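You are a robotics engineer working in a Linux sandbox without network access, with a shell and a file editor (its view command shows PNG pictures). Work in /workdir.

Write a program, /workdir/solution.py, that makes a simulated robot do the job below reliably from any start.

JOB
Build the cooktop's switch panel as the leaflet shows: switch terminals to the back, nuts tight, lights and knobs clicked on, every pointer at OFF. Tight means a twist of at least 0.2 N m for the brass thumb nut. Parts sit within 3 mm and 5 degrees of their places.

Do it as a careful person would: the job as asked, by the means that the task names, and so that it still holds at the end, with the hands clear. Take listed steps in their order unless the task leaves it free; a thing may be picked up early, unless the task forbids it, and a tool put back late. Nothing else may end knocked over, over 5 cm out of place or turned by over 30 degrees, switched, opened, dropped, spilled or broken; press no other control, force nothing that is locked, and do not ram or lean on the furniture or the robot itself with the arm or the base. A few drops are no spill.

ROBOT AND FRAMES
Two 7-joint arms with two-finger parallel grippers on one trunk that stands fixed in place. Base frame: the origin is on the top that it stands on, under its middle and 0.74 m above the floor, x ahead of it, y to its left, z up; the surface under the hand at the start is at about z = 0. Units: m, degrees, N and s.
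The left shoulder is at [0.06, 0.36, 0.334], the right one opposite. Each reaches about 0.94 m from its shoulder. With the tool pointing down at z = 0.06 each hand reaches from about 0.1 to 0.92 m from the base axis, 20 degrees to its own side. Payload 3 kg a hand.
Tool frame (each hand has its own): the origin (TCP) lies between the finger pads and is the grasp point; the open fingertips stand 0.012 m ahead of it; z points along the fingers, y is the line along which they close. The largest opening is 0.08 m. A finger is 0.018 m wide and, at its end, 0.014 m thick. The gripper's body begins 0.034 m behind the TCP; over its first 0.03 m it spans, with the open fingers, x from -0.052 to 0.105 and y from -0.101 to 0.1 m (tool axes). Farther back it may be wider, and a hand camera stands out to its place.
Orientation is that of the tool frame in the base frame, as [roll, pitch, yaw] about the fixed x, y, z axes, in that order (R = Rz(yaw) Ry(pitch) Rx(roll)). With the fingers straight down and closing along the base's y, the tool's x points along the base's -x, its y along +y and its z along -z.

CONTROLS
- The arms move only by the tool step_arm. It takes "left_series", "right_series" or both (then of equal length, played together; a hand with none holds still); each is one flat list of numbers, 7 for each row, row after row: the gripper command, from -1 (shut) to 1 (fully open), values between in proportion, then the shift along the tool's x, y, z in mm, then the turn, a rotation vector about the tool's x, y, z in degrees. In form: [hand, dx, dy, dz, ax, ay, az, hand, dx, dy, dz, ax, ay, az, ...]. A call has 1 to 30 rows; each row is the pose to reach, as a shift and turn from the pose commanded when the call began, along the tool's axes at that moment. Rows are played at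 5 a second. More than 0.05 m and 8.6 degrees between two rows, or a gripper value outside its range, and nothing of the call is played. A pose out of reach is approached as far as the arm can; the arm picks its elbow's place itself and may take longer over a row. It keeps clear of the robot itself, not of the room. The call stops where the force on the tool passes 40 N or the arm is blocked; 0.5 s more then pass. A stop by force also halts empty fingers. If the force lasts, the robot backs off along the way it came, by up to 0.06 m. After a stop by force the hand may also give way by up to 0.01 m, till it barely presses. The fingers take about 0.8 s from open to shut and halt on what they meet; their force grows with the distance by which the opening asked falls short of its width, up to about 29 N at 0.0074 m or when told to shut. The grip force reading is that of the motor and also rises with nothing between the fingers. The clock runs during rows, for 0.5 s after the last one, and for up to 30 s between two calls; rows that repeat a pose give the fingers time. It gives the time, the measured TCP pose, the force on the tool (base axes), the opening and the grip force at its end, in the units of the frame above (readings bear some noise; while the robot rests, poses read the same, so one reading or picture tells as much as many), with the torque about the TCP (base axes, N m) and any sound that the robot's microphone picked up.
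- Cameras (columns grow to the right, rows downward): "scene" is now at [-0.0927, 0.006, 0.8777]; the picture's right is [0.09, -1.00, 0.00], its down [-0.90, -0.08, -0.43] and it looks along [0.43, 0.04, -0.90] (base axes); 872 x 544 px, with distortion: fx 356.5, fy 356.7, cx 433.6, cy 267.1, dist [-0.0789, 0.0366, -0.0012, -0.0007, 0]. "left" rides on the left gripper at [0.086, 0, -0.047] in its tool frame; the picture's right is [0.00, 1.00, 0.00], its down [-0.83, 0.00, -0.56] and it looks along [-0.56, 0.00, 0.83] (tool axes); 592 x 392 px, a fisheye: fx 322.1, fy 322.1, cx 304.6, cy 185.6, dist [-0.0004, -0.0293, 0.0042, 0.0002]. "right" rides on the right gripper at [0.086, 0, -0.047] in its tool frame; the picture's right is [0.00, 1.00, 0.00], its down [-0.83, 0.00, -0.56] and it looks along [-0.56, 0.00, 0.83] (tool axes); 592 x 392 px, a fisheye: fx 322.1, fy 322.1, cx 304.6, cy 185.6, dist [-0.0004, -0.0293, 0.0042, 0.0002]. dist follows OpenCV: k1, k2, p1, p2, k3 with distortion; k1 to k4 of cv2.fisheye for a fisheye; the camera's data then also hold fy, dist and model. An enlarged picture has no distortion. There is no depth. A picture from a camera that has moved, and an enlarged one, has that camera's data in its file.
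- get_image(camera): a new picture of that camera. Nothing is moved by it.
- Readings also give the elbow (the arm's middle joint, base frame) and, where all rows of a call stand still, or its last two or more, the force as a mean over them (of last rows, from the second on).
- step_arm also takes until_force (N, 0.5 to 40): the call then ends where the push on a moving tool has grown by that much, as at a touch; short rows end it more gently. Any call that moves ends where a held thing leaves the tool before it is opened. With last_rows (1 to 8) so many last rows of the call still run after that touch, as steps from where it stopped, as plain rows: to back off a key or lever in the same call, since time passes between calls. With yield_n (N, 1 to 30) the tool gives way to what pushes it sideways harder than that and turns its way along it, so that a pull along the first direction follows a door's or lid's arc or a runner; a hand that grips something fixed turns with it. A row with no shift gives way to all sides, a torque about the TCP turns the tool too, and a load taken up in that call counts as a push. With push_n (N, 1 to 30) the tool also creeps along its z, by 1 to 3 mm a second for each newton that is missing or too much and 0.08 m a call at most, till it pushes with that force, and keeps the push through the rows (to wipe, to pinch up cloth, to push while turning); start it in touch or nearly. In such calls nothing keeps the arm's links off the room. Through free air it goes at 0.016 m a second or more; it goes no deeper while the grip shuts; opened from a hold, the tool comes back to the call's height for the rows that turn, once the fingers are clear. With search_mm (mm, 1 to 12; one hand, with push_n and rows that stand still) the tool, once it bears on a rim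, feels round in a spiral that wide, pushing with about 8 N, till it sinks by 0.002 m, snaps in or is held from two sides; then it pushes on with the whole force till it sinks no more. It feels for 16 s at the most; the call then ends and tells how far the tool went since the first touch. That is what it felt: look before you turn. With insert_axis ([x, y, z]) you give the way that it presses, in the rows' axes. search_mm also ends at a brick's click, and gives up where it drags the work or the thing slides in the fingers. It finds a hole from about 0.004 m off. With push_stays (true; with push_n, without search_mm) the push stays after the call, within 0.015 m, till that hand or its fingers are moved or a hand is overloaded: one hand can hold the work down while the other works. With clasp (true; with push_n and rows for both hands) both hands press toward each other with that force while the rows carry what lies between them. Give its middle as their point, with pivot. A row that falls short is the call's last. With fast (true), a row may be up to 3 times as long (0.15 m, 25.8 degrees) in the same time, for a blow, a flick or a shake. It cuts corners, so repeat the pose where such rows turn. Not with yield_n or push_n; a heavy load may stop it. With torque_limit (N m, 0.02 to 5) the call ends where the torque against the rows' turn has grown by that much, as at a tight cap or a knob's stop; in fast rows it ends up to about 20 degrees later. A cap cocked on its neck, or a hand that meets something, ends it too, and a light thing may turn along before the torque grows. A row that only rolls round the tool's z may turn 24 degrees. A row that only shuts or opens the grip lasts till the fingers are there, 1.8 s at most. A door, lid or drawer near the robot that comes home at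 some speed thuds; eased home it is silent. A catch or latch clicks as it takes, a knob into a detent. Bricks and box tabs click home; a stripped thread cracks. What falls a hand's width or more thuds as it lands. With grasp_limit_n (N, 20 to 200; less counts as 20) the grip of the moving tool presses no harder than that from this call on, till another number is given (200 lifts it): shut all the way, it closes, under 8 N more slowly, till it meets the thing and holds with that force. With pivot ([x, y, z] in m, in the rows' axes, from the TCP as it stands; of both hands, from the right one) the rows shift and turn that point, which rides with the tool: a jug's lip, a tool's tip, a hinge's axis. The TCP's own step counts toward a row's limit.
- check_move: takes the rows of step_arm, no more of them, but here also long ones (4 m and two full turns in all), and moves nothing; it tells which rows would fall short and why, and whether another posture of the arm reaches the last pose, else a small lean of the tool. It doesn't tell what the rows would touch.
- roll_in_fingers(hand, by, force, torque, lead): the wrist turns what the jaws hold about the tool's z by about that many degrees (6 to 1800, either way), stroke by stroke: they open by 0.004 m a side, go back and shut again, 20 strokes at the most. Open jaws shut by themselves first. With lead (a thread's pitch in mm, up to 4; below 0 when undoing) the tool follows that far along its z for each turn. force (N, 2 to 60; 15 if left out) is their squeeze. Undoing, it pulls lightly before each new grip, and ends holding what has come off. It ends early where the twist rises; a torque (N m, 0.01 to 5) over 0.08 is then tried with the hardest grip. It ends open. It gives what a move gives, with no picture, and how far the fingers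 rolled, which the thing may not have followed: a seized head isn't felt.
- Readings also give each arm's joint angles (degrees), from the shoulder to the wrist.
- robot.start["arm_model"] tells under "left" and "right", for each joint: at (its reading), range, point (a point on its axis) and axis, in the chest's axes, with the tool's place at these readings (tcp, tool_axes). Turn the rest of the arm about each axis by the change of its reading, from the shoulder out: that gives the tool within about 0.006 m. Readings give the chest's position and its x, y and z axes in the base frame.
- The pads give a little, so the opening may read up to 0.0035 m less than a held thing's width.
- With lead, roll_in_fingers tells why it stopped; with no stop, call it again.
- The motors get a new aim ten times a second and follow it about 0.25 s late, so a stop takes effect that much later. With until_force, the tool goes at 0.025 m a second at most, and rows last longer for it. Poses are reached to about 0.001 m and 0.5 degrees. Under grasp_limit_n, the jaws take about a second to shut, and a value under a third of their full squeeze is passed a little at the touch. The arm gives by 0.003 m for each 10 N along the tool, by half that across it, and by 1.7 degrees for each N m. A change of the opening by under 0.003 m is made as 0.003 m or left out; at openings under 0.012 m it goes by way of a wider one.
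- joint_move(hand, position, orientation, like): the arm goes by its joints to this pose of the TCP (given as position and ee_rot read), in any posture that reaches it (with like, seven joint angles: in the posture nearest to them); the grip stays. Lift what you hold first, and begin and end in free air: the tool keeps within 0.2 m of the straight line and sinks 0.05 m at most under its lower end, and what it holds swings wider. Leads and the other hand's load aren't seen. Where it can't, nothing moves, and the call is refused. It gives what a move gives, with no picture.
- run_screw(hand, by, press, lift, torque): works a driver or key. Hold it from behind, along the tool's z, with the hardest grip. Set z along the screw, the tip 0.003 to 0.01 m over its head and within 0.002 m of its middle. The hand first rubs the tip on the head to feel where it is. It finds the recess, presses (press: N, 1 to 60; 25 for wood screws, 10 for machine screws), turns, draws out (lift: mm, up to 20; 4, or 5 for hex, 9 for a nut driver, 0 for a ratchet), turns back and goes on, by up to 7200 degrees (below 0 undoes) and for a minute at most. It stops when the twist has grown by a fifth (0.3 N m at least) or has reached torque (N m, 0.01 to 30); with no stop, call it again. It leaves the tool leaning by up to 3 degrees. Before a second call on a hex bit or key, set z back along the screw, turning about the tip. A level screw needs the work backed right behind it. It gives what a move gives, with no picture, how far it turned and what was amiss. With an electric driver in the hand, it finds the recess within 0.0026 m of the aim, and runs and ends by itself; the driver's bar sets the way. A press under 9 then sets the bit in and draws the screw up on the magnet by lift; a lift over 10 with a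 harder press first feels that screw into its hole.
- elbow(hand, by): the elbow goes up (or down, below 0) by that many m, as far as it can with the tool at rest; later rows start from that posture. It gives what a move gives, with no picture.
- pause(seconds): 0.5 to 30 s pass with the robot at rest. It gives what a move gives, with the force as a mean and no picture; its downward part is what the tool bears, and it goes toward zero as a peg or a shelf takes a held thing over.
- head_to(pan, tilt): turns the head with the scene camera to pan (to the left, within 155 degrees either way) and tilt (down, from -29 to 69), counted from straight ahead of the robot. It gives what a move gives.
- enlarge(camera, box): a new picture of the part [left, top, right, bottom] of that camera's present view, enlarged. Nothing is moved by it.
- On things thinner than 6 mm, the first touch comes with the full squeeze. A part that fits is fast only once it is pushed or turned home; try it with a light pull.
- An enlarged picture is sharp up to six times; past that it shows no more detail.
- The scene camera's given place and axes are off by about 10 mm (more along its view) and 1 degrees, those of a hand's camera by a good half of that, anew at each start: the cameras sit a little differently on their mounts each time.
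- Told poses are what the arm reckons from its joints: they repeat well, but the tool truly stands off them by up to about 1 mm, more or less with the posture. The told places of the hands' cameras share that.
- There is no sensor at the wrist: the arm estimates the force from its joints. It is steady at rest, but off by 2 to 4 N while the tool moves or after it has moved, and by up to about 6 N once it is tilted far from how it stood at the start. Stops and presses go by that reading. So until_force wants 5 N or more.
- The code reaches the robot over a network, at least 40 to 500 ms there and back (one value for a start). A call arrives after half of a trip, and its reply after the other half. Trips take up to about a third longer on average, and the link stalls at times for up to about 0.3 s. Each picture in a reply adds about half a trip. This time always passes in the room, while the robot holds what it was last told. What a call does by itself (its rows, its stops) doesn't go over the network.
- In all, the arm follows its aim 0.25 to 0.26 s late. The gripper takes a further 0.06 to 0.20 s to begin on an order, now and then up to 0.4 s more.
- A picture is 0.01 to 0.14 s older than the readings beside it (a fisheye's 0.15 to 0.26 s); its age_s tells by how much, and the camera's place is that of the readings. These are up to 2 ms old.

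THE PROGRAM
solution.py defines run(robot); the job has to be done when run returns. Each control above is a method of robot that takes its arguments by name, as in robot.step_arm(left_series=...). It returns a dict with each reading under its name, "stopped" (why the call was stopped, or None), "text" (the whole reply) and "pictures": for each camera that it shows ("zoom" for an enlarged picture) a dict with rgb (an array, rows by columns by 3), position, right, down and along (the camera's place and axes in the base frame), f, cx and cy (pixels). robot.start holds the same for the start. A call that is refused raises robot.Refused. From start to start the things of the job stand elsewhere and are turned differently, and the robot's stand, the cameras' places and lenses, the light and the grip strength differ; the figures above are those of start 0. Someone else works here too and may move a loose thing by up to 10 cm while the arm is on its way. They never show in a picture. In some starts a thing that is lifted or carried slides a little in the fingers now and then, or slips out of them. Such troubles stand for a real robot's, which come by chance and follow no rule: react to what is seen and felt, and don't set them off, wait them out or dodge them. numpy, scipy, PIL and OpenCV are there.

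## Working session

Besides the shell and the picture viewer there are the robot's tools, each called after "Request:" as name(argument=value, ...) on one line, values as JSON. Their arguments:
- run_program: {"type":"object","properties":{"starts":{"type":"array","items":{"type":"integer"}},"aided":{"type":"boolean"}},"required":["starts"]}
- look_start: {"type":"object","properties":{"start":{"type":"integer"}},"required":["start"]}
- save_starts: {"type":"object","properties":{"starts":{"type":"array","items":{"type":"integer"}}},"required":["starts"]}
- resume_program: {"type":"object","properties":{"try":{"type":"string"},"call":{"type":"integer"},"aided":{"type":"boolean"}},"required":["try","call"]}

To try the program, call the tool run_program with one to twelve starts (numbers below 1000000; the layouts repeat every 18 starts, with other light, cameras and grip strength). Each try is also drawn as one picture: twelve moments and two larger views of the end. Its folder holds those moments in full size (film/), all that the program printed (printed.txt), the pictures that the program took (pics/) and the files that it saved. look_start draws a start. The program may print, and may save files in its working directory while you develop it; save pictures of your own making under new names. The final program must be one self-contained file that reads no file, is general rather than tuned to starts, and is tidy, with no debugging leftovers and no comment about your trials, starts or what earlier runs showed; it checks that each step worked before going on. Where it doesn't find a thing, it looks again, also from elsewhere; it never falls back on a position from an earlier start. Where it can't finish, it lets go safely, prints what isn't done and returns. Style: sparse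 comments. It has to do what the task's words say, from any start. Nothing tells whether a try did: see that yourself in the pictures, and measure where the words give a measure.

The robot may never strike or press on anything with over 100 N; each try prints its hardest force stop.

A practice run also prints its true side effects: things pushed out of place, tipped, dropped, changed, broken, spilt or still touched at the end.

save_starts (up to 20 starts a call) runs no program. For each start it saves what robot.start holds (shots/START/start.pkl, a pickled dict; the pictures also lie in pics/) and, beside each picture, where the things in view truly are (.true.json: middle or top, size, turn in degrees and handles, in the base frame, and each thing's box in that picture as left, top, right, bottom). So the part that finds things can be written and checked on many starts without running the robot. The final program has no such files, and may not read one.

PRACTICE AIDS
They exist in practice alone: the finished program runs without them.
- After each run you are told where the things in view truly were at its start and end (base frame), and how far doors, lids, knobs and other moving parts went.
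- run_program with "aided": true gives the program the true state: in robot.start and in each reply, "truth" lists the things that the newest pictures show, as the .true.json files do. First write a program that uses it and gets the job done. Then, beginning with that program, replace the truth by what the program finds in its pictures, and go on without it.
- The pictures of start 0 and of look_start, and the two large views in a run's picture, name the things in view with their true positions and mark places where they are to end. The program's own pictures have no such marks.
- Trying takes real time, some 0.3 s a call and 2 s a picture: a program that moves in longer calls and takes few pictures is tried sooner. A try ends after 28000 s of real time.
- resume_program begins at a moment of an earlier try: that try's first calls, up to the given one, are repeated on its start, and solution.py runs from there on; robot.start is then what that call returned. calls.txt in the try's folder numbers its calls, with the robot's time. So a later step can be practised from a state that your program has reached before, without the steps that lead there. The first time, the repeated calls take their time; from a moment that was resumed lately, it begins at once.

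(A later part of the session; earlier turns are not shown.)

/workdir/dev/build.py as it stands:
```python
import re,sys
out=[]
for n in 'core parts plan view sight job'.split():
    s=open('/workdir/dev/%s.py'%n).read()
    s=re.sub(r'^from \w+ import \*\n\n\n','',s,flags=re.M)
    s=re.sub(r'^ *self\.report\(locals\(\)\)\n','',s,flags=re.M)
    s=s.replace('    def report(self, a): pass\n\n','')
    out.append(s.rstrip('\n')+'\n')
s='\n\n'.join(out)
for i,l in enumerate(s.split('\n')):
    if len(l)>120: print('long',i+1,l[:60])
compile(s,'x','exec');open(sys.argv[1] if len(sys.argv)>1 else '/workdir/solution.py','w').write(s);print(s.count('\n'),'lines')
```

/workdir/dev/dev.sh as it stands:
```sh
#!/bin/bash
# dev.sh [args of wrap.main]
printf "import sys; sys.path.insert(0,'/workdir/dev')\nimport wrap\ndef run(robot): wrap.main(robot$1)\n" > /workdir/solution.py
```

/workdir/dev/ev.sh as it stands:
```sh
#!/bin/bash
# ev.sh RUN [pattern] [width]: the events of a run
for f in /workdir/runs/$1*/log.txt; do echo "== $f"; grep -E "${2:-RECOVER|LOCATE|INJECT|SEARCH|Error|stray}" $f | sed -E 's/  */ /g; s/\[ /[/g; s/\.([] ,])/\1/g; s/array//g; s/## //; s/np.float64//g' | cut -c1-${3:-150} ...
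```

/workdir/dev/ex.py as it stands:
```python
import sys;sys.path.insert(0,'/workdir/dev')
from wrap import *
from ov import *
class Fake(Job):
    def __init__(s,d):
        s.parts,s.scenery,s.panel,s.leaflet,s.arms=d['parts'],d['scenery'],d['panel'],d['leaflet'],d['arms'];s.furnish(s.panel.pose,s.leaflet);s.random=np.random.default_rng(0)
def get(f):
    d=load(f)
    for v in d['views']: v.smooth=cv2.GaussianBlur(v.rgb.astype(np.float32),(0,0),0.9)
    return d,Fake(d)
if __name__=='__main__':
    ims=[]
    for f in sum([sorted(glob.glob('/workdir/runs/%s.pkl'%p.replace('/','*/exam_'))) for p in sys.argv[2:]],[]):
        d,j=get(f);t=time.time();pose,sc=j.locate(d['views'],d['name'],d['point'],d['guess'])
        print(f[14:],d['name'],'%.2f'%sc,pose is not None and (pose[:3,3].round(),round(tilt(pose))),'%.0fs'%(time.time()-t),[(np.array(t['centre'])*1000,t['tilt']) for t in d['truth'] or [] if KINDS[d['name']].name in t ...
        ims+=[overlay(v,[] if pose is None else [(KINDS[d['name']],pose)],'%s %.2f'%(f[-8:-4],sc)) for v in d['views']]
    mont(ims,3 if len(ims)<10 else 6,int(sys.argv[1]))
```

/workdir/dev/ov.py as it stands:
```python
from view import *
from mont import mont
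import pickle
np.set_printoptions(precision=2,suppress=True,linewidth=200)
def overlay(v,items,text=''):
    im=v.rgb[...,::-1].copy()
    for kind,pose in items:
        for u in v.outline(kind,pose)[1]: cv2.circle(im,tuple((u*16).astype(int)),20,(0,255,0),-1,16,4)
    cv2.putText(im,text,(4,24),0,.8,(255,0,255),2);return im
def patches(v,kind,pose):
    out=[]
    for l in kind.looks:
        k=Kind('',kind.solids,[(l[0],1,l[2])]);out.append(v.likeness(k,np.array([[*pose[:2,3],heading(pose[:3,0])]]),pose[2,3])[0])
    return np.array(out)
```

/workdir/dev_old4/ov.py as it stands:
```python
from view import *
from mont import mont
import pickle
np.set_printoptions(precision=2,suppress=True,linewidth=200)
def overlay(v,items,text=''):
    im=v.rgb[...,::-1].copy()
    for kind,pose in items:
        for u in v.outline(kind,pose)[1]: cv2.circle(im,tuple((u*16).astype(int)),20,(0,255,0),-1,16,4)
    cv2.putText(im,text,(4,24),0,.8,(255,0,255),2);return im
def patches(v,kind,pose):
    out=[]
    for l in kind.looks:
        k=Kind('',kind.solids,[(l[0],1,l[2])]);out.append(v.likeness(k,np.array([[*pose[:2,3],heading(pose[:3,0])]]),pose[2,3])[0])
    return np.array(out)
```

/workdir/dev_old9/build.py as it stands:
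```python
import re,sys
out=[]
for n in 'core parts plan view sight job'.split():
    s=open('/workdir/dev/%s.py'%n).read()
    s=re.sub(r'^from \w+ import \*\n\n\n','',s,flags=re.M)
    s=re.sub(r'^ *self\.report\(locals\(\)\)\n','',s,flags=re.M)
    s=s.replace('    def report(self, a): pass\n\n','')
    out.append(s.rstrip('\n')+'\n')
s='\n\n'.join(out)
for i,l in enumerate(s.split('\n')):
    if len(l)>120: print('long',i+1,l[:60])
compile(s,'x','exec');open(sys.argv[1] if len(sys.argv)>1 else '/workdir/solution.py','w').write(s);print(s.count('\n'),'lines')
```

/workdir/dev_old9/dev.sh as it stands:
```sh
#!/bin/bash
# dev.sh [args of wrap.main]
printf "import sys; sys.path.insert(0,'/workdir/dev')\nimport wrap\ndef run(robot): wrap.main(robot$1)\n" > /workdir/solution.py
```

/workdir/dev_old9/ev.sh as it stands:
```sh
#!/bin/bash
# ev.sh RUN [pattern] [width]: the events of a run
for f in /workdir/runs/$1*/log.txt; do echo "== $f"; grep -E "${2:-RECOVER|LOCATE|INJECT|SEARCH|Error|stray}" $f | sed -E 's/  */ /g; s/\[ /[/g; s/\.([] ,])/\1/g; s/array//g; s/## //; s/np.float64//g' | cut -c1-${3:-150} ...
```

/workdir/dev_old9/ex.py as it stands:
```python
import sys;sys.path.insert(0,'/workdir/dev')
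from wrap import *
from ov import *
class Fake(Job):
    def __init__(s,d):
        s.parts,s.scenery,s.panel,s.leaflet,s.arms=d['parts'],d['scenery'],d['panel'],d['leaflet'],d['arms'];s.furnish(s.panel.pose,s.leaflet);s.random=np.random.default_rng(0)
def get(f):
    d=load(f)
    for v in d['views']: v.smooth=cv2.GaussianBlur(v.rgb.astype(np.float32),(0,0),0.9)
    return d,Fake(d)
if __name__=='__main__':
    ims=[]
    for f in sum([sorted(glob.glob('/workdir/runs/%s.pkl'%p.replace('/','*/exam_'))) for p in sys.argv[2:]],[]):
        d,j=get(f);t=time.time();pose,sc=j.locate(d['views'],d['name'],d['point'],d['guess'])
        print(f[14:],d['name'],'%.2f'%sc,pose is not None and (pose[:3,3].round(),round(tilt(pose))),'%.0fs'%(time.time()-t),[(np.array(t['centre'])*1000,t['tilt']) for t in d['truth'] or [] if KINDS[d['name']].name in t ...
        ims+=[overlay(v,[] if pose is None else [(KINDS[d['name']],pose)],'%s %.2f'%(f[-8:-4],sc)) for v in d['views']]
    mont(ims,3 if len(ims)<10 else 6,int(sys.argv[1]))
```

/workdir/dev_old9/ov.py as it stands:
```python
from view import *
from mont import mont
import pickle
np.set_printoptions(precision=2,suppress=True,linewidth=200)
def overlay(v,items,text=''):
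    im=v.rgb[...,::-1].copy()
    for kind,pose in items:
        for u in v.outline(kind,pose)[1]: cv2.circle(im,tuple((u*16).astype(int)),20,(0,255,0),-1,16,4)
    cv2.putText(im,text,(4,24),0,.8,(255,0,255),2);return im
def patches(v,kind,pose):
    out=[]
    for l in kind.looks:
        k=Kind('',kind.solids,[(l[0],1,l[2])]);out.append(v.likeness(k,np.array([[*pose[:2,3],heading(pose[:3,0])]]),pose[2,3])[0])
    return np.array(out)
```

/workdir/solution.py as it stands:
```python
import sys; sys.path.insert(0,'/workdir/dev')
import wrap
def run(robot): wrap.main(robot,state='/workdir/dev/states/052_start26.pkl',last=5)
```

Request:
resume_program(try="052_start26", call=190, aided=true)

```text
start 26: the program ran to its end; ended at 480 s after 50 calls; force stops 0; side effects: none; picture: runs/054_start26/film.png
truly, at the start (base frame, m): brown burner switch middle [0.169, -0.105, 0.026], turned -104.0 degrees; white burner switch middle [0.25, 0.005, 0.026], turned 178.0 degrees; brown burner switch middle [0.381, 0.023, 0.026], turned -82.0 degrees; white burner switch middle [0.253, 0.101, 0.026], turned -88.0 degrees; dial plate middle [0.443, -0.272, 0.018], turned -98.0 degrees; dial ring middle [0.178, -0.319, 0.005], turned -111.0 degrees; dial ring middle [0.479, -0.557, 0.005], turned -49.0 degrees; dial ring middle [0.125, -0.492, 0.005], turned 46.0 degrees; dial ring middle [0.146, -0.68, 0.005], turned 92.0 degrees; brass thumb nut middle [0.272, -0.69, 0.008], turned -109.0 degrees; brass thumb nut middle [0.456, -0.739, 0.008], turned -107.0 degrees; red pilot light middle [0.529, 0.092, 0.006], turned -22.0 degrees; orange pilot light middle [0.507, -0.022, 0.007], turned 9.0 degrees; burner knob middle [0.409, -0.525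, 0.012], turned -58.0 degrees; burner knob middle [0.565, -0.503, 0.012], turned -122.0 degrees; burner knob middle [0.659, -0.494, 0.012], turned 71.0 degrees
truly, at the end (base frame, m): brown burner switch middle [0.308, -0.298, 0.041], turned -90.0 degrees; white burner switch middle [0.307, -0.364, 0.041], turned -89.0 degrees; brown burner switch middle [0.307, -0.166, 0.041], turned -90.0 degrees; white burner switch middle [0.307, -0.232, 0.041], turned -90.0 degrees; dial plate middle [0.303, -0.264, 0.043], turned -90.0 degrees; dial ring middle [0.462, 0.135, 0.005], turned -156.0 degrees; dial ring middle [0.479, -0.557, 0.005], turned -49.0 degrees; dial ring middle [0.125, -0.492, 0.005], turned 46.0 degrees; dial ring middle [0.146, -0.68, 0.005], turned 92.0 degrees; brass thumb nut middle [0.272, -0.69, 0.008], turned -109.0 degrees; brass thumb nut middle [0.456, -0.739, 0.008], turned -107.0 degrees; burner knob middle [0.409, -0.525, 0.012], turned -58.0 degrees; burner knob middle [0.565, -0.503, 0.012], turned -122.0 degrees; burner knob middle [0.659, -0.494, 0.012], turned 71.0 degrees; burner knob middle [0.396, -0.674, 0.012], turned -91.0 degrees; plate rest middle [0.465, -0.267, 0.008], turned -88.0 degrees
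done at 480.0 []
```

```bash
cd /workdir; cut -c1-200 runs/054_start26/log.txt | grep -v enlarge | tail -70
```

```text
[190 353s] ## SEARCH plate [ 306.32 -265.42   75.4 ]
[191 354s] pause {'seconds': 0.5}
[191 354s] ## CHECKPOINT 4 call 191 20:36:27
[192 356s] joint_move l  [ 258.9 -238.   291.1] gap 66.6 F [-1.1 -1.1 -0.8] Tz -0.04  J[ 78.  12.  -5. 112.  -9.  48.  49.]
[193 357s] step_arm l  [ 258.9 -238.1  291.2] gap 79.9 F [-1.  -1.2 -0.6] Tz -0.04  
[195 361s] joint_move l  [655.  381.9 410.5] gap 79.9 F [-0.9 -1.3 -0.1] Tz -0.13  J[ 13.  -0. -14. 110.  -5.  60.  24.]
[196 364s] joint_move l  [198.6 876.4 518.7] gap 79.9 F [-0.6 -1.4  1. ] Tz -0.09  J[-75. -12.   0. 108.   0.  72.   0.]
[197 366s] joint_move r  [ 417.4 -575.4  358.1] gap 79.9 F [-1.8  1.5 -3.3] Tz -0.1  J[ 11. -29. -47. 136.   5.  70. -61.]
[198 368s] joint_move r  [ 334.1 -313.5  290.6] gap 79.9 F [-0.4  0.2 -1.4] Tz 0.1  J[   5.  -46.   -2.  164.   10.   67. -121.]
[200 371s] joint_move r  [ 354.1 -237.3  290.6] gap 79.9 F [ 0.4  0.5 -0.7] Tz -0.08  J[  25.  -31.   -2.  154.   -2.   70. -185.]
[201 371s] ## LOCATE plate [ 306. -265.   31.] 3 1.08 (array([ 377., -269.,    5.]), 'tilt 13') 21s [([0.377, -0.269, 0.008], 13)]
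[201 371s] ## SLIDE [ 377. -269.    5.] tilt 13
[202 394s] joint_move r  [ 377.5 -269.4  112.2] gap 79.9 F [-0.3  0.4 -3.2] Tz -0.12  J[  19.   -7.   -3.  168.   -1.   19. -163.]
[204 396s] step_arm r  [ 377.6 -269.3  112.8] gap 0.0 F [-1.   0.4 -2.5] Tz -0.11  
[205 398s] step_arm r  [ 377.6 -268.9   34.3] gap 0.0 F [-0.5  1.8  0.1] Tz 0.19  
[206 400s] step_arm r {'until_force': 5} [ 377.9 -268.7   23.8] gap 0.0 F [0.4 2.4 0.7] Tz 0.17 stopped in row 7 (right hand): TOUCH 
[207 405s] step_arm r {'push_n': 7} [380.2 -30.3  19.3] gap 0.0 F [-1.4  0.  -2.2] Tz -0.01  
[208 406s] step_arm r  [378.9 -31.6 113. ] gap 0.0 F [-1.9  1.  -1.6] Tz -0.01  
[208 406s] ## SEARCH plate [379.53 -30.3    5.46]
[209 408s] pause {'seconds': 0.5}
[209 408s] ## CHECKPOINT 4 call 209 20:37:32
[210 412s] joint_move r  [332.7 -58.4 262.3] gap 0.0 F [-0.1  1.7 -1.9] Tz -0.05  J[ 39. -24.  11. 158.   0.  35.  19.]
[211 413s] step_arm r  [332.8 -58.4 262.2] gap 79.9 F [-0.1  1.7 -2.1] Tz -0.04  
[213 416s] joint_move r  [380.1 -85.2 262.6] gap 79.9 F [-1.   0.6 -2. ] Tz 0.03  J[ 42. -20.  -4. 153.  13.  40. -61.]
[215 420s] joint_move r  [427.9  -2.8 262.3] gap 79.9 F [-1.3  0.9 -0.1] Tz -0.04  J[  46.    5.   -3.  121.    3.   66. -168.]
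[216 420s] ## LOCATE plate [380. -30.   3.] 3 1.18 (array([381., -45.,  -1.]), 'tilt 1') 21s []
[216 420s] ## NOTE | plate [381. -45.   0.] 2 sc0.83 true-est [ 0.   1.5 -1. ] yaw -0.3
[216 420s] ## PICK plate  left [380.98 -45.47] cost 31 
[217 445s] joint_move r  [ 580.7 -505.8  376. ] gap 79.9 F [-0.1  2.  -2.4] Tz -0.05  J[ 30.  -3. -46. 114.   2.  69. -85.]
[218 448s] joint_move r  [ 192.5 -906.5  391.1] gap 79.9 F [-0.8  1.2 -2.3] Tz 0.0  J[ 20. -13. -94. 108.  -1.  72.   1.]
[219 451s] joint_move l  [645.7 467.4 405.6] gap 79.9 F [-1.7 -1.   0.8] Tz -0.02  J[-26.  -2.  16. 114.  -2.  54. -19.]
[220 454s] joint_move l  [ 422.7 -147.7  289.4] gap 79.9 F [-0.4  0.8  0.5] Tz -0.13  J[ 42.   9.  12. 119.  -4.  37. -37.]
[221 455s] joint_move l  [380.7 -44.8 102.7] gap 79.9 F [-1.2 -1.2  0.6] Tz -0.06  J[ 50.  18.   2. 134.  -1.  28. -36.]
[223 455s] ## NOTE | plate [380. -44.   0.] 3 sc0.94 true-est [ 0.9  0.2 -1. ] yaw -0.6 | holder [462.  15.   0.] 0 sc0.75  | orange light [513. -21.   0.] -168 sc0.46 
[225 460s] step_arm l  [381.1 -45.5 103.1] gap 73.8 F [-1.  -1.1  0.6] Tz -0.05  
[226 461s] step_arm l  [380.5 -44.7  43.2] gap 73.8 F [-1.2 -0.9  1. ] Tz 0.08  
[227 463s] step_arm l {'until_force': 10} [380.5 -44.4  12.8] gap 73.8 F [-1.6 -2.1  1.6] Tz -0.02  
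[228 464s] step_arm l  [380.9 -44.   13. ] gap 57.5 F [ 1.6 -2.1  0.3] Tz -0.05  
[229 464s] ## GRASPED plate 0.93 [ 1.  -1.3 -0.1  0.2] true-est [ 0.1  1.2 -1. ] yaw 0.3
[230 466s] step_arm l  [380.7 -44.1  24.3] gap 57.5 F [ 3.6 -1.9 -3.4] Tz 0.06  
[231 466s] ## LINE [[380, -44, 41], [403, -90, 42], [378, -147, 72], [347, -201, 88], [311, -252, 88], [303, -265, 88]]
[232 470s] step_arm l  [ 301.9 -264.6   88.4] gap 57.5 F [-0.3  0.2 -2.1] Tz 0.08  
[233 470s] ## LOAD plate 0.88 [ 0.   0.3  0.  -0. ] 0.87 [ 0.   0.3 -0.  -0. ] 0.88 [ 0.   0.3 -0.   0. ] true-est [ 0.1  0.8 -1.4] yaw -0.4
[234 472s] step_arm l  [ 302.2 -264.1   84.2] gap 57.5 F [-1.4 -0.8 -0.1] Tz 0.08  
[235 475s] step_arm l {'until_force': 6} [ 302.9 -265.    54.3] gap 57.5 F [-0.7 -1.   1.9] Tz 0.05  
[236 476s] step_arm l  [ 302.9 -265.2   53.4] gap 66.3 F [-1.8 -0.4  1.9] Tz 0.05  
[237 478s] step_arm l  [ 303.  -264.4  104.8] gap 66.3 F [-1.9 -0.5 -0.5] Tz -0.03  
[238 479s] step_arm l  [ 303.  -264.4  104.8] gap 79.9 F [-2.  -0.4 -0.6] Tz -0.04  
[239 479s] ## SEATED plate 0.92 [-0.74  0.34  0.    0.    0.    0.34] true-est [ 0.5  0.7 -1.7] yaw -0.2
[240 480s] pause {'seconds': 0.5}
[240 480s] ## CHECKPOINT 5 call 240 20:39:06
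```

```bash
cd /workdir; dev/dev.sh ",state='/workdir/dev/states/052_start28.pkl',last=5"
```

```text
(no output)
```

Request:
resume_program(try="052_start28", call=185, aided=true)

```text
start 28: the program ran to its end; ended at 596 s after 78 calls; force stops 0; side effects: none; picture: runs/055_start28/film.png
truly, at the start (base frame, m): brown burner switch middle [0.252, -0.124, 0.026], turned -79.0 degrees; white burner switch middle [0.199, -0.014, 0.026], turned -153.0 degrees; brown burner switch middle [0.34, -0.092, 0.026], turned -125.0 degrees; white burner switch middle [0.359, 0.015, 0.026], turned -70.0 degrees; dial plate middle [0.41, -0.349, 0.018], turned -88.0 degrees; dial ring middle [0.051, -0.517, 0.005], turned 17.0 degrees; dial ring middle [0.304, -0.676, 0.005], turned 94.0 degrees; dial ring middle [0.396, -0.574, 0.005], turned 66.0 degrees; dial ring middle [0.155, -0.85, 0.005], turned 82.0 degrees; brass thumb nut middle [0.132, -0.746, 0.008], turned 26.0 degrees; brass thumb nut middle [0.242, -0.751, 0.008], turned 62.0 degrees; red pilot light middle [0.417, -0.124, 0.007], turned -74.0 degrees; orange pilot light middle [0.541, -0.317, 0.006], turned 15.0 degrees; burner knob middle [0.472, -0.617, 0.012], turned -57.0 degrees; burner knob middle [0.336, -0.775, 0.012], turned 175.0 degrees; burner knob middle [0.483, -0.541, 0.012], turned -92.0 degrees
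truly, at the end (base frame, m): brown burner switch middle [0.307, -0.266, 0.041], turned -90.0 degrees; white burner switch middle [0.308, -0.464, 0.041], turned -90.0 degrees; brown burner switch middle [0.307, -0.398, 0.041], turned -90.0 degrees; white burner switch middle [0.308, -0.332, 0.041], turned -90.0 degrees; dial plate middle [0.304, -0.365, 0.043], turned -90.0 degrees; dial ring middle [0.051, -0.517, 0.005], turned 17.0 degrees; dial ring middle [0.304, -0.676, 0.005], turned 94.0 degrees; dial ring middle [0.396, -0.574, 0.005], turned 66.0 degrees; dial ring middle [0.155, -0.85, 0.005], turned 82.0 degrees; brass thumb nut middle [0.132, -0.746, 0.008], turned 26.0 degrees; brass thumb nut middle [0.242, -0.751, 0.008], turned 62.0 degrees; red pilot light middle [0.457, 0.039, 0.007], turned -128.0 degrees; orange pilot light middle [0.541, -0.317, 0.007], turned 15.0 degrees; burner knob middle [0.472, -0.617, 0.012], turned -57.0 degrees; burner knob middle [0.336, -0.775, 0.012], turned 175.0 degrees; burner knob middle [0.483, -0.541, 0.012], turned -92.0 degrees
Trying again: a part slipped out of the fingers.
done at 595.9 []
```

```bash
cd /workdir; cut -c1-200 runs/055_start28/log.txt | grep -v "enlarge\|joint_move" | tail -70
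```

```text
[185 384s] ## SEARCH plate [ 457.49 -290.34  128.  ]
[186 382s] pause {'seconds': 0.5}
[186 382s] ## CHECKPOINT 4 call 186 20:46:02
[188 387s] step_arm r  [ 401.2 -290.4  311.6] gap 79.7 F [ 1.2 -1.4 -1.2] Tz 0.12  
[193 395s] ## LOCATE plate [ 456. -291.   52.] 3 1.21 (array([ 500., -285.,    9.]), 'tilt 4') 21s []
[193 395s] ## PICK plate stray right [ 499.81 -285.33] cost 52 ('staging', array([ 409.46, -349.65]), 'tilt 5')
[196 425s] step_arm r  [ 497.9 -252.8  102.9] gap 73.7 F [ 0.9 -0.4 -0.5] Tz 0.06  
[197 426s] step_arm r  [ 497.7 -252.8   45.4] gap 73.7 F [ 0.4 -1.  -0.1] Tz 0.01  
[198 429s] step_arm r {'until_force': 10} [ 498.  -252.9   15.9] gap 73.7 F [ 0.4 -0.5 -0.4] Tz 0.07  
[199 431s] step_arm r  [ 497.9 -252.9   16. ] gap 57.8 F [ 0.6 -0.5 -0.3] Tz -0.03  
[200 432s] step_arm r  [ 497.7 -252.9   28.1] gap 57.8 F [-0.2 -0.4 -4.7] Tz 0.02  
[201 432s] ## LINE [[498, -253, 58], [482, -277, 43], [463, -299, 45], [436, -308, 42], [409, -317, 66], [409, -317, 66]]
[202 432s] DROP a part slipped out of the fingers None None [array([199.9, 876.4, 518.2]), array([ 487.3, -269.5,   44.1])]
[202 432s] ## RECOVER a part slipped out of the fingers
[203 436s] step_arm r  [ 487.3 -269.5   43.9] gap 66.4 F [ 0.2 -0.1 -0.4] Tz -0.06  
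[204 438s] step_arm r  [ 487.2 -269.4  103.7] gap 66.4 F [ 0.  -0.7 -2.8] Tz 0.05  
[204 438s] ## SEARCH plate [ 489.29 -301.87   36.98]
[205 439s] pause {'seconds': 0.5}
[205 439s] ## CHECKPOINT 4 call 205 20:47:07
[207 443s] step_arm r  [ 441.4 -329.7  275.6] gap 79.9 F [ 0.5  0.  -1. ] Tz 0.1  
[215 460s] ## LOCATE plate [ 489. -302.   16.] 3 1.20 (array([ 500., -285.,    9.]), 'tilt 3') 21s []
[215 460s] ## PICK plate stray left [ 500.16 -284.58] cost 62 ('staging', array([ 409.46, -349.65]), 'tilt 5')
[218 489s] step_arm l  [ 498.1 -251.8  102.6] gap 74.0 F [1.2 0.7 1. ] Tz -0.02  
[219 490s] step_arm l  [ 498.1 -251.3   46.4] gap 74.0 F [0.2 0.6 2.1] Tz -0.16  
[220 492s] step_arm l {'until_force': 10} [ 498.  -251.5   16. ] gap 74.0 F [0.6 0.1 3. ] Tz -0.19  
[221 494s] step_arm l  [ 498.  -251.5   16.1] gap 57.8 F [0.6 0.5 4. ] Tz -0.18  
[222 496s] step_arm l  [ 498.  -251.5   27.9] gap 57.8 F [ 0.3  0.6 -2.5] Tz -0.18  
[223 496s] ## LINE [[498, -252, 57], [476, -275, 33], [450, -292, 32], [422, -308, 44], [409, -316, 60]]
[224 499s] step_arm l  [ 407.9 -315.5   59.9] gap 57.8 F [ 0.1  0.5 -0.7] Tz -0.21  
[225 501s] step_arm l  [ 408.2 -315.4   41.7] gap 57.8 F [-1.  -1.2  0.2] Tz -0.03  
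[226 503s] step_arm l {'until_force': 5} [ 408.2 -315.4   27.3] gap 57.8 F [ 1.2 -0.2  1. ] Tz -0.1  
[227 504s] step_arm l  [ 408.5 -315.3   27. ] gap 66.7 F [-0.6  0.8  3. ] Tz -0.2  
[228 506s] step_arm l  [ 408.2 -315.5  107.4] gap 66.7 F [-0.3 -0.4 -0.4] Tz -0.15  
[228 506s] ## SEARCH plate [ 409.46 -349.65   27.83]
[229 508s] pause {'seconds': 0.5}
[229 508s] ## CHECKPOINT 4 call 229 20:48:23
[231 512s] step_arm l  [ 361.6 -321.1  271.4] gap 79.9 F [-0.4 -0.2 -1.6] Tz -0.25  
[239 529s] ## LOCATE plate [ 409. -349.   12.] 3 1.01 (array([ 409., -349.,   16.]), 'tilt 0') 17s []
[239 529s] ## NOTE | plate [ 409. -350.   16.] 2 sc0.89 true-est [ 0.8 -0.4 -1. ] yaw 0.4
[239 529s] ## PICK plate  left [ 409.19 -349.59] cost 65 
[246 566s] ## NOTE | plate [ 410. -349.   16.] 2 sc0.92 true-est [-0.  -0.9 -1. ] yaw 0.4 | orange light [ 543. -323.    0.] 113 sc0.42 
[248 572s] step_arm l  [ 408.9 -349.7  102.9] gap 73.7 F [1.5 1.5 1.1] Tz -0.12  
[249 574s] step_arm l  [ 410.2 -348.6   58.7] gap 73.7 F [1.8 0.2 0.4] Tz -0.32  
[250 576s] step_arm l {'until_force': 10} [ 410.3 -349.    29. ] gap 73.7 F [-1.1  0.9  1.3] Tz -0.02  
[251 578s] step_arm l  [ 410.2 -349.    28.9] gap 57.5 F [-0.5  1.3  3.1] Tz -0.05  
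[252 578s] ## GRASPED plate 0.92 [-0.4  0.4  0.2  0. ] true-est [-0.2 -0.9 -1. ] yaw 0.3
[253 580s] step_arm l  [ 410.  -348.9   41. ] gap 57.5 F [ 1.2  1.2 -4. ] Tz -0.17  
[254 580s] ## LINE [[410, -349, 45], [384, -336, 72], [357, -339, 87], [330, -351, 88], [303, -364, 88], [303, -364, 88]]
[255 583s] step_arm l  [ 303.6 -363.8   87.7] gap 57.5 F [ 0.   1.2 -2.3] Tz 0.05  
[256 583s] ## LOAD plate 0.86 [-0.  -0.1 -0.7  0. ] 0.86 [-0.  -0.1 -0.7  0. ] 0.86 [-0.1 -0.1 -0.6  0.1] true-est [-0.6 -0.1 -0.8] yaw 0.0
[257 585s] step_arm l  [ 303.5 -364.8   83.6] gap 57.5 F [ 0.2  1.3 -0.3] Tz -0.05  
[258 589s] step_arm l {'until_force': 6} [ 303.5 -364.2   53.9] gap 57.5 F [-0.2  0.6  4. ] Tz -0.09  
[259 591s] step_arm l  [ 303.5 -364.3   52.9] gap 66.4 F [-0.4  0.3  2.8] Tz -0.11  
[260 592s] step_arm l  [ 303.  -364.5  104.4] gap 66.4 F [-0.2  1.1 -0.3] Tz -0.24  
[261 594s] step_arm l  [ 303.  -364.5  104.1] gap 79.9 F [-0.9  0.8 -1.3] Tz -0.25  
[262 594s] ## SEATED plate 0.88 [ 0.33  0.19  0.    0.    0.   -0.01] true-est [ 0.7 -0.6 -1.7] yaw 0.1
[263 596s] pause {'seconds': 0.5}
[263 596s] ## CHECKPOINT 5 call 263 20:49:57
```

```bash
cd /workdir; grep -H "CHECKPOINT 4" runs/05[12]*/log.txt | awk -F: '!s[$1]++' | cut -c1-90; dev/dev.sh ",state='/workdir/runs/052_start26/state_04.pkl',last=5,at=(0.75,1,0.85)"
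```

```text
runs/051_start1/log.txt:[152 285s] ## CHECKPOINT 4 call 152 18:49:56
runs/051_start2/log.txt:[167 309s] ## CHECKPOINT 4 call 167 18:50:12
runs/051_start4/log.txt:[176 362s] ## CHECKPOINT 4 call 176 18:51:14
runs/051_start5/log.txt:[156 324s] ## CHECKPOINT 4 call 156 18:50:19
runs/052_start21/log.txt:[202 376s] ## CHECKPOINT 4 call 202 19:38:43
runs/052_start24/log.txt:[162 267s] ## CHECKPOINT 4 call 162 19:36:34
runs/052_start25/log.txt:[140 256s] ## CHECKPOINT 4 call 140 19:36:19
runs/052_start26/log.txt:[175 332s] ## CHECKPOINT 4 call 175 19:38:09
runs/052_start27/log.txt:[139 256s] ## CHECKPOINT 4 call 139 19:36:25
runs/052_start28/log.txt:[166 349s] ## CHECKPOINT 4 call 166 19:37:35
```

Request:
resume_program(try="052_start26", call=175, aided=true)

```text
start 26: the program ran to its end; ended at 738 s after 165 calls; force stops 1, the hardest at 40 N; side effects: none; picture: runs/056_start26/film.png
truly, at the start (base frame, m): brown burner switch middle [0.169, -0.105, 0.026], turned -104.0 degrees; white burner switch middle [0.25, 0.005, 0.026], turned 178.0 degrees; brown burner switch middle [0.381, 0.023, 0.026], turned -82.0 degrees; white burner switch middle [0.253, 0.101, 0.026], turned -88.0 degrees; dial plate middle [0.443, -0.272, 0.018], turned -98.0 degrees; dial ring middle [0.178, -0.319, 0.005], turned -111.0 degrees; dial ring middle [0.479, -0.557, 0.005], turned -49.0 degrees; dial ring middle [0.125, -0.492, 0.005], turned 46.0 degrees; dial ring middle [0.146, -0.68, 0.005], turned 92.0 degrees; brass thumb nut middle [0.272, -0.69, 0.008], turned -109.0 degrees; brass thumb nut middle [0.456, -0.739, 0.008], turned -107.0 degrees; red pilot light middle [0.529, 0.092, 0.006], turned -22.0 degrees; orange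 pilot light middle [0.507, -0.022, 0.007], turned 9.0 degrees; burner knob middle [0.409, -0.525, 0.012], turned -58.0 degrees; burner knob middle [0.565, -0.503, 0.012], turned -122.0 degrees; burner knob middle [0.659, -0.494, 0.012], turned 71.0 degrees
truly, at the end (base frame, m): brown burner switch middle [0.308, -0.298, 0.041], turned -90.0 degrees; white burner switch middle [0.308, -0.364, 0.041], turned -90.0 degrees; brown burner switch middle [0.308, -0.166, 0.041], turned -90.0 degrees; white burner switch middle [0.308, -0.232, 0.041], turned -90.0 degrees; dial plate middle [0.303, -0.265, 0.043], turned -90.0 degrees; dial ring middle [0.462, 0.135, 0.005], turned -156.0 degrees; dial ring middle [0.479, -0.557, 0.005], turned -49.0 degrees; dial ring middle [0.146, -0.68, 0.005], turned 92.0 degrees; brass thumb nut middle [0.272, -0.69, 0.008], turned -109.0 degrees; brass thumb nut middle [0.456, -0.739, 0.008], turned -107.0 degrees; red pilot light middle [0.529, 0.092, 0.007], turned -22.0 degrees; orange pilot light middle [0.507, -0.022, 0.007], turned 9.0 degrees; burner knob middle [0.409, -0.525, 0.012], turned -58.0 degrees; burner knob middle [0.565, -0.503, 0.012], turned -122.0 degrees; burner knob middle [0.659, -0.494, 0.012], turned 71.0 degrees; burner knob middle [0.396, -0.674, 0.012], turned -91.0 degrees
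Trying again: injected.
Trying again: the way to the plate is not clear.
Trying again: a part slipped out of the fingers.
Trying again: injected.
done at 738.2 []
```

```bash
cd /workdir; dev/ev.sh 056 "RECOVER|LOCATE|INJECT|Error|PICK|SLIDE|SEATED|DROP|force on" 200
```

```text
== /workdir/runs/056_start26/log.txt
[175 332s] PICK plate left [442.52 -270.77] cost 14 
[188 350s] INJECTED plate [333 -267 88]
[188 350s] RECOVER injected
[201 370s] LOCATE plate [333 -266 31] 3 1.06 (([378, -273, 6]), 'tilt 11') 19s [([0.377, -0.273, 0.009], 11)]
[201 370s] SLIDE [378 -273 6] tilt 11
[207 400s] step_arm r {'push_n': 7} [384 -186.7 15.6] gap 0.0 F [-1.6 1.1 -1.2] Tz 0.08 stopped in row 11 (right hand): the force on the tool passed its limit at 40 N (the readings are from after th 
[216 418s] LOCATE plate [384 -187 4] 3 1.04 (([383, -233, -1]), 'tilt 1') 18s []
[216 418s] SLIDE [383 -234 0] tilt 0
[231 468s] LOCATE plate [385 -30 1] 3 1.17 (([386, -34, -1]), 'tilt 0') 17s []
[231 468s] PICK plate left [385.05 -34.23] cost 32 
[238 500s] RECOVER the way to the plate is not clear
[238 500s] PICK plate left [383.93 -33.09] cost 34 
[250 514s] DROP a part slipped out of the fingers None None [([399.7, -98.9, 43.4]), ([192.9, -906.8, 391.3])]
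[250 514s] RECOVER a part slipped out of the fingers
[260 532s] LOCATE plate [400 -91 13] 3 1.20 (([401, -65, 8]), 'tilt 18') 18s [([0.401, -0.065, 0.01], 17)]
[260 532s] SLIDE [401 -65 8] tilt 18
[275 577s] LOCATE plate [400 -5 4] 3 1.22 (([401, -55, -0]), 'tilt 0') 18s []
[275 577s] PICK plate left [401.23 -54.59] cost 10 
[288 615s] INJECTED plate [331 -253 88]
[288 615s] RECOVER injected
[301 635s] LOCATE plate [331 -252 31] 3 0.98 (([383, -230, -0]), 'tilt 4') 19s []
[301 635s] SLIDE [383 -230 -0] tilt 4
[316 682s] LOCATE plate [385 -30 1] 3 1.16 (([385, -32, -1]), 'tilt 1') 16s []
[316 682s] PICK plate left [384.47 -32.19] cost 59 
[339 737s] SEATED plate 0.91 [-0.36 0.24 0 0 0 -0.03] true-est [0.5 -0.3 -1.7] yaw -0.2
```

```bash
cd /workdir; sed -n '/^\[201/,/^\[232/p' runs/056_start26/log.txt | grep -v "enlarge\|joint_move\|pause\|CHECK" | cut -c1-200; ls runs/056_start26/exam*; python dev/ex.py 500 056_start26/0201 056_start26/0216
```

```text
[201 370s] ## LOCATE plate [ 333. -266.   31.] 3 1.06 (array([ 378., -273.,    6.]), 'tilt 11') 19s [([0.377, -0.273, 0.009], 11)]
[201 370s] ## SLIDE [ 378. -273.    6.] tilt 11
[204 394s] step_arm r  [ 377.9 -273.1  113. ] gap 0.0 F [-1.3 -0.5 -0.9] Tz 0.02  
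[205 396s] step_arm r  [ 378.2 -272.4   35.2] gap 0.0 F [-0.6  0.  -0.9] Tz -0.05  
[206 398s] step_arm r {'until_force': 5} [ 378.2 -273.    24. ] gap 0.0 F [0.  1.2 0.6] Tz 0.07 stopped in row 7 (right hand): TOUCH 
[207 400s] step_arm r {'push_n': 7} [ 384.  -186.7   15.6] gap 0.0 F [-1.6  1.1 -1.2] Tz 0.08 stopped in row 11 (right hand): the force on the tool passed its limit at 40 N (the readings are from afte
[208 402s] step_arm r  [ 383.3 -187.3  113.3] gap 0.0 F [ 0.3  1.  -2.2] Tz 0.13  
[208 402s] ## SEARCH plate [ 383.41 -186.71    6.19]
[211 410s] step_arm r  [ 336.1 -159.3  262.6] gap 79.6 F [-0.6  1.4 -2.3] Tz -0.1  
[216 418s] ## LOCATE plate [ 384. -187.    4.] 3 1.04 (array([ 383., -233.,   -1.]), 'tilt 1') 18s []
[216 418s] ## NOTE
[216 418s] ## NOTE | plate [ 383. -234.    0.] -0 sc0.84 true-est [ 0.3  3.3 -1. ] yaw 0.2
[216 418s] ## SLIDE [ 383. -234.    0.] tilt 0
[219 444s] step_arm r  [ 382.5 -234.2  107. ] gap 0.0 F [ 0.2  0.7 -0.4] Tz 0.01  
[220 446s] step_arm r  [ 382.6 -234.1   29.4] gap 0.0 F [-1.5  1.3 -1.5] Tz 0.02  
[221 448s] step_arm r {'until_force': 5} [ 382.7 -234.1   15.3] gap 0.0 F [-1.9  0.7 -1.1] Tz 0.01 stopped in row 9 (right hand): TOUCH 
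[222 453s] step_arm r {'push_n': 7} [385.4 -30.1  15.4] gap 0.0 F [-2.3 -2.9  9.1] Tz -0.08  
[223 455s] step_arm r  [383.1 -30.8 103.8] gap 0.0 F [-1.4  0.3 -1.8] Tz -0.02  
[223 455s] ## SEARCH plate [385.4 -30.1   0. ]
[226 462s] step_arm r  [338.1 -57.7 260.3] gap 79.6 F [-1.9  2.  -2.9] Tz -0.02  
[231 468s] ## LOCATE plate [385. -30.   1.] 3 1.17 (array([386., -34.,  -1.]), 'tilt 0') 17s []
[231 468s] ## NOTE | plate [385. -34.   0.] -0 sc0.84 true-est [-0.1  1.2 -1. ] yaw 0.4
[231 468s] ## PICK plate  left [385.05 -34.23] cost 32 
runs/056_start26/exam_0201.pkl
runs/056_start26/exam_0216.pkl
runs/056_start26/exam_0231.pkl
runs/056_start26/exam_0260.pkl
runs/056_start26/exam_0275.pkl
runs/056_start26/exam_0301.pkl
runs/056_start26/exam_0316.pkl
056_start26/exam_0201.pkl plate 1.06 (array([ 378., -273.,    6.]), 11) 21s [(array([ 377., -273.,    9.]), 11)]
056_start26/exam_0216.pkl plate 1.05 (array([ 383., -233.,   -1.]), 1) 21s [(array([ 383., -231.,    2.]), 0)]
```

View /workdir/pics/t.png

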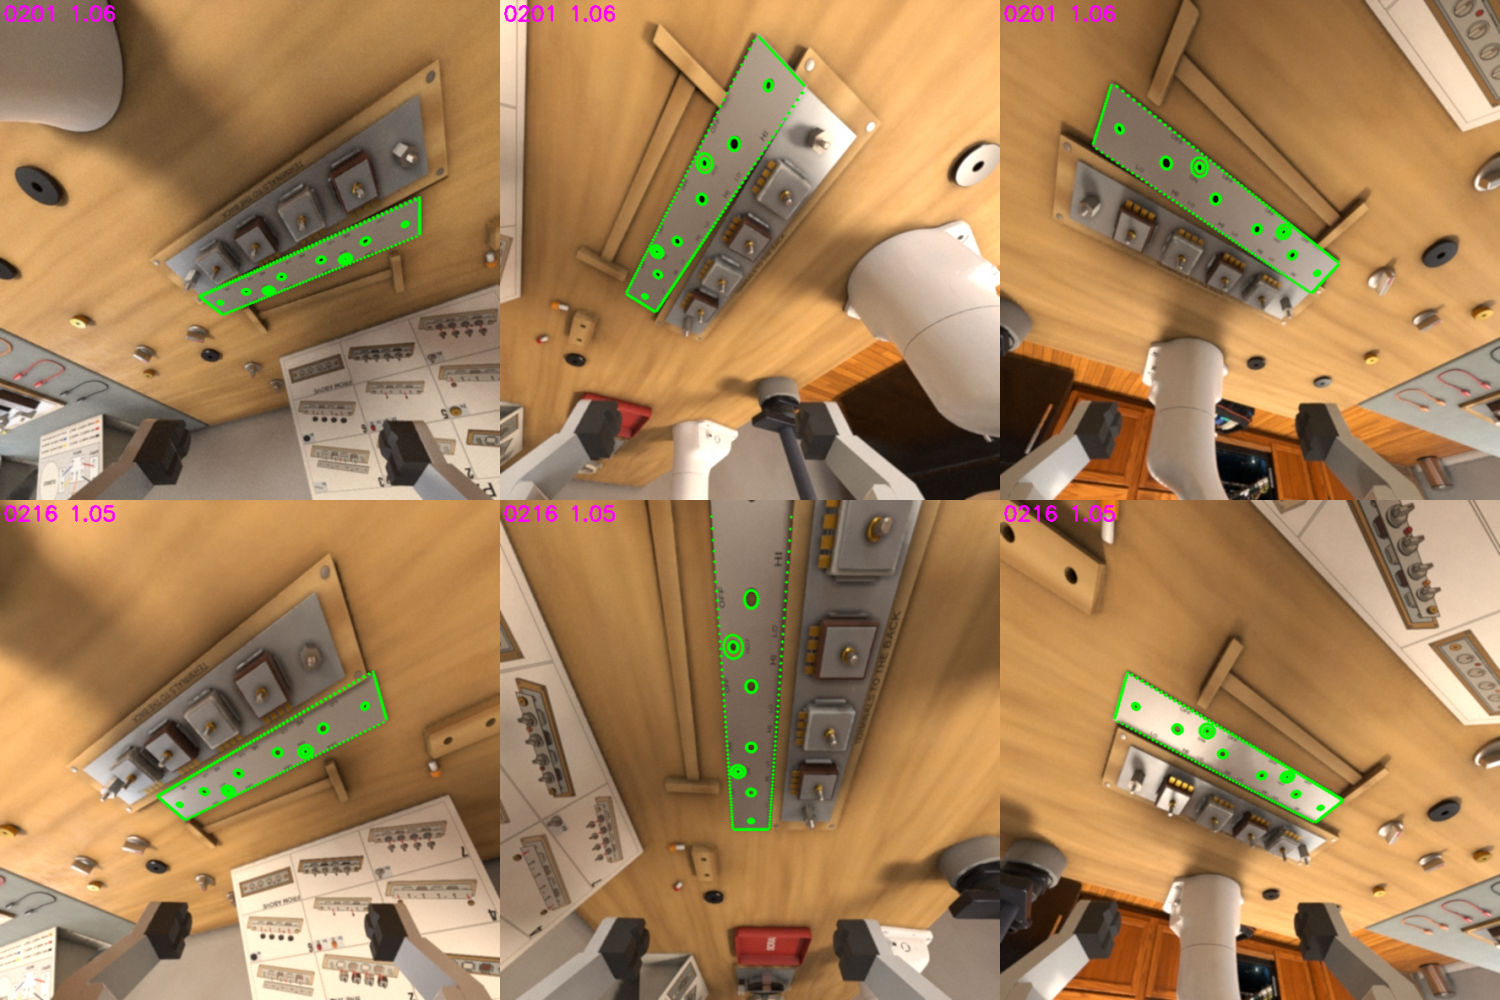

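```bash
cd /workdir; python dev/build.py /workdir/best_056.py; rm -rf dev_old10; cp -r dev dev_old10; dev/dev.sh; nproc
```

```text
2107 lines
2
```

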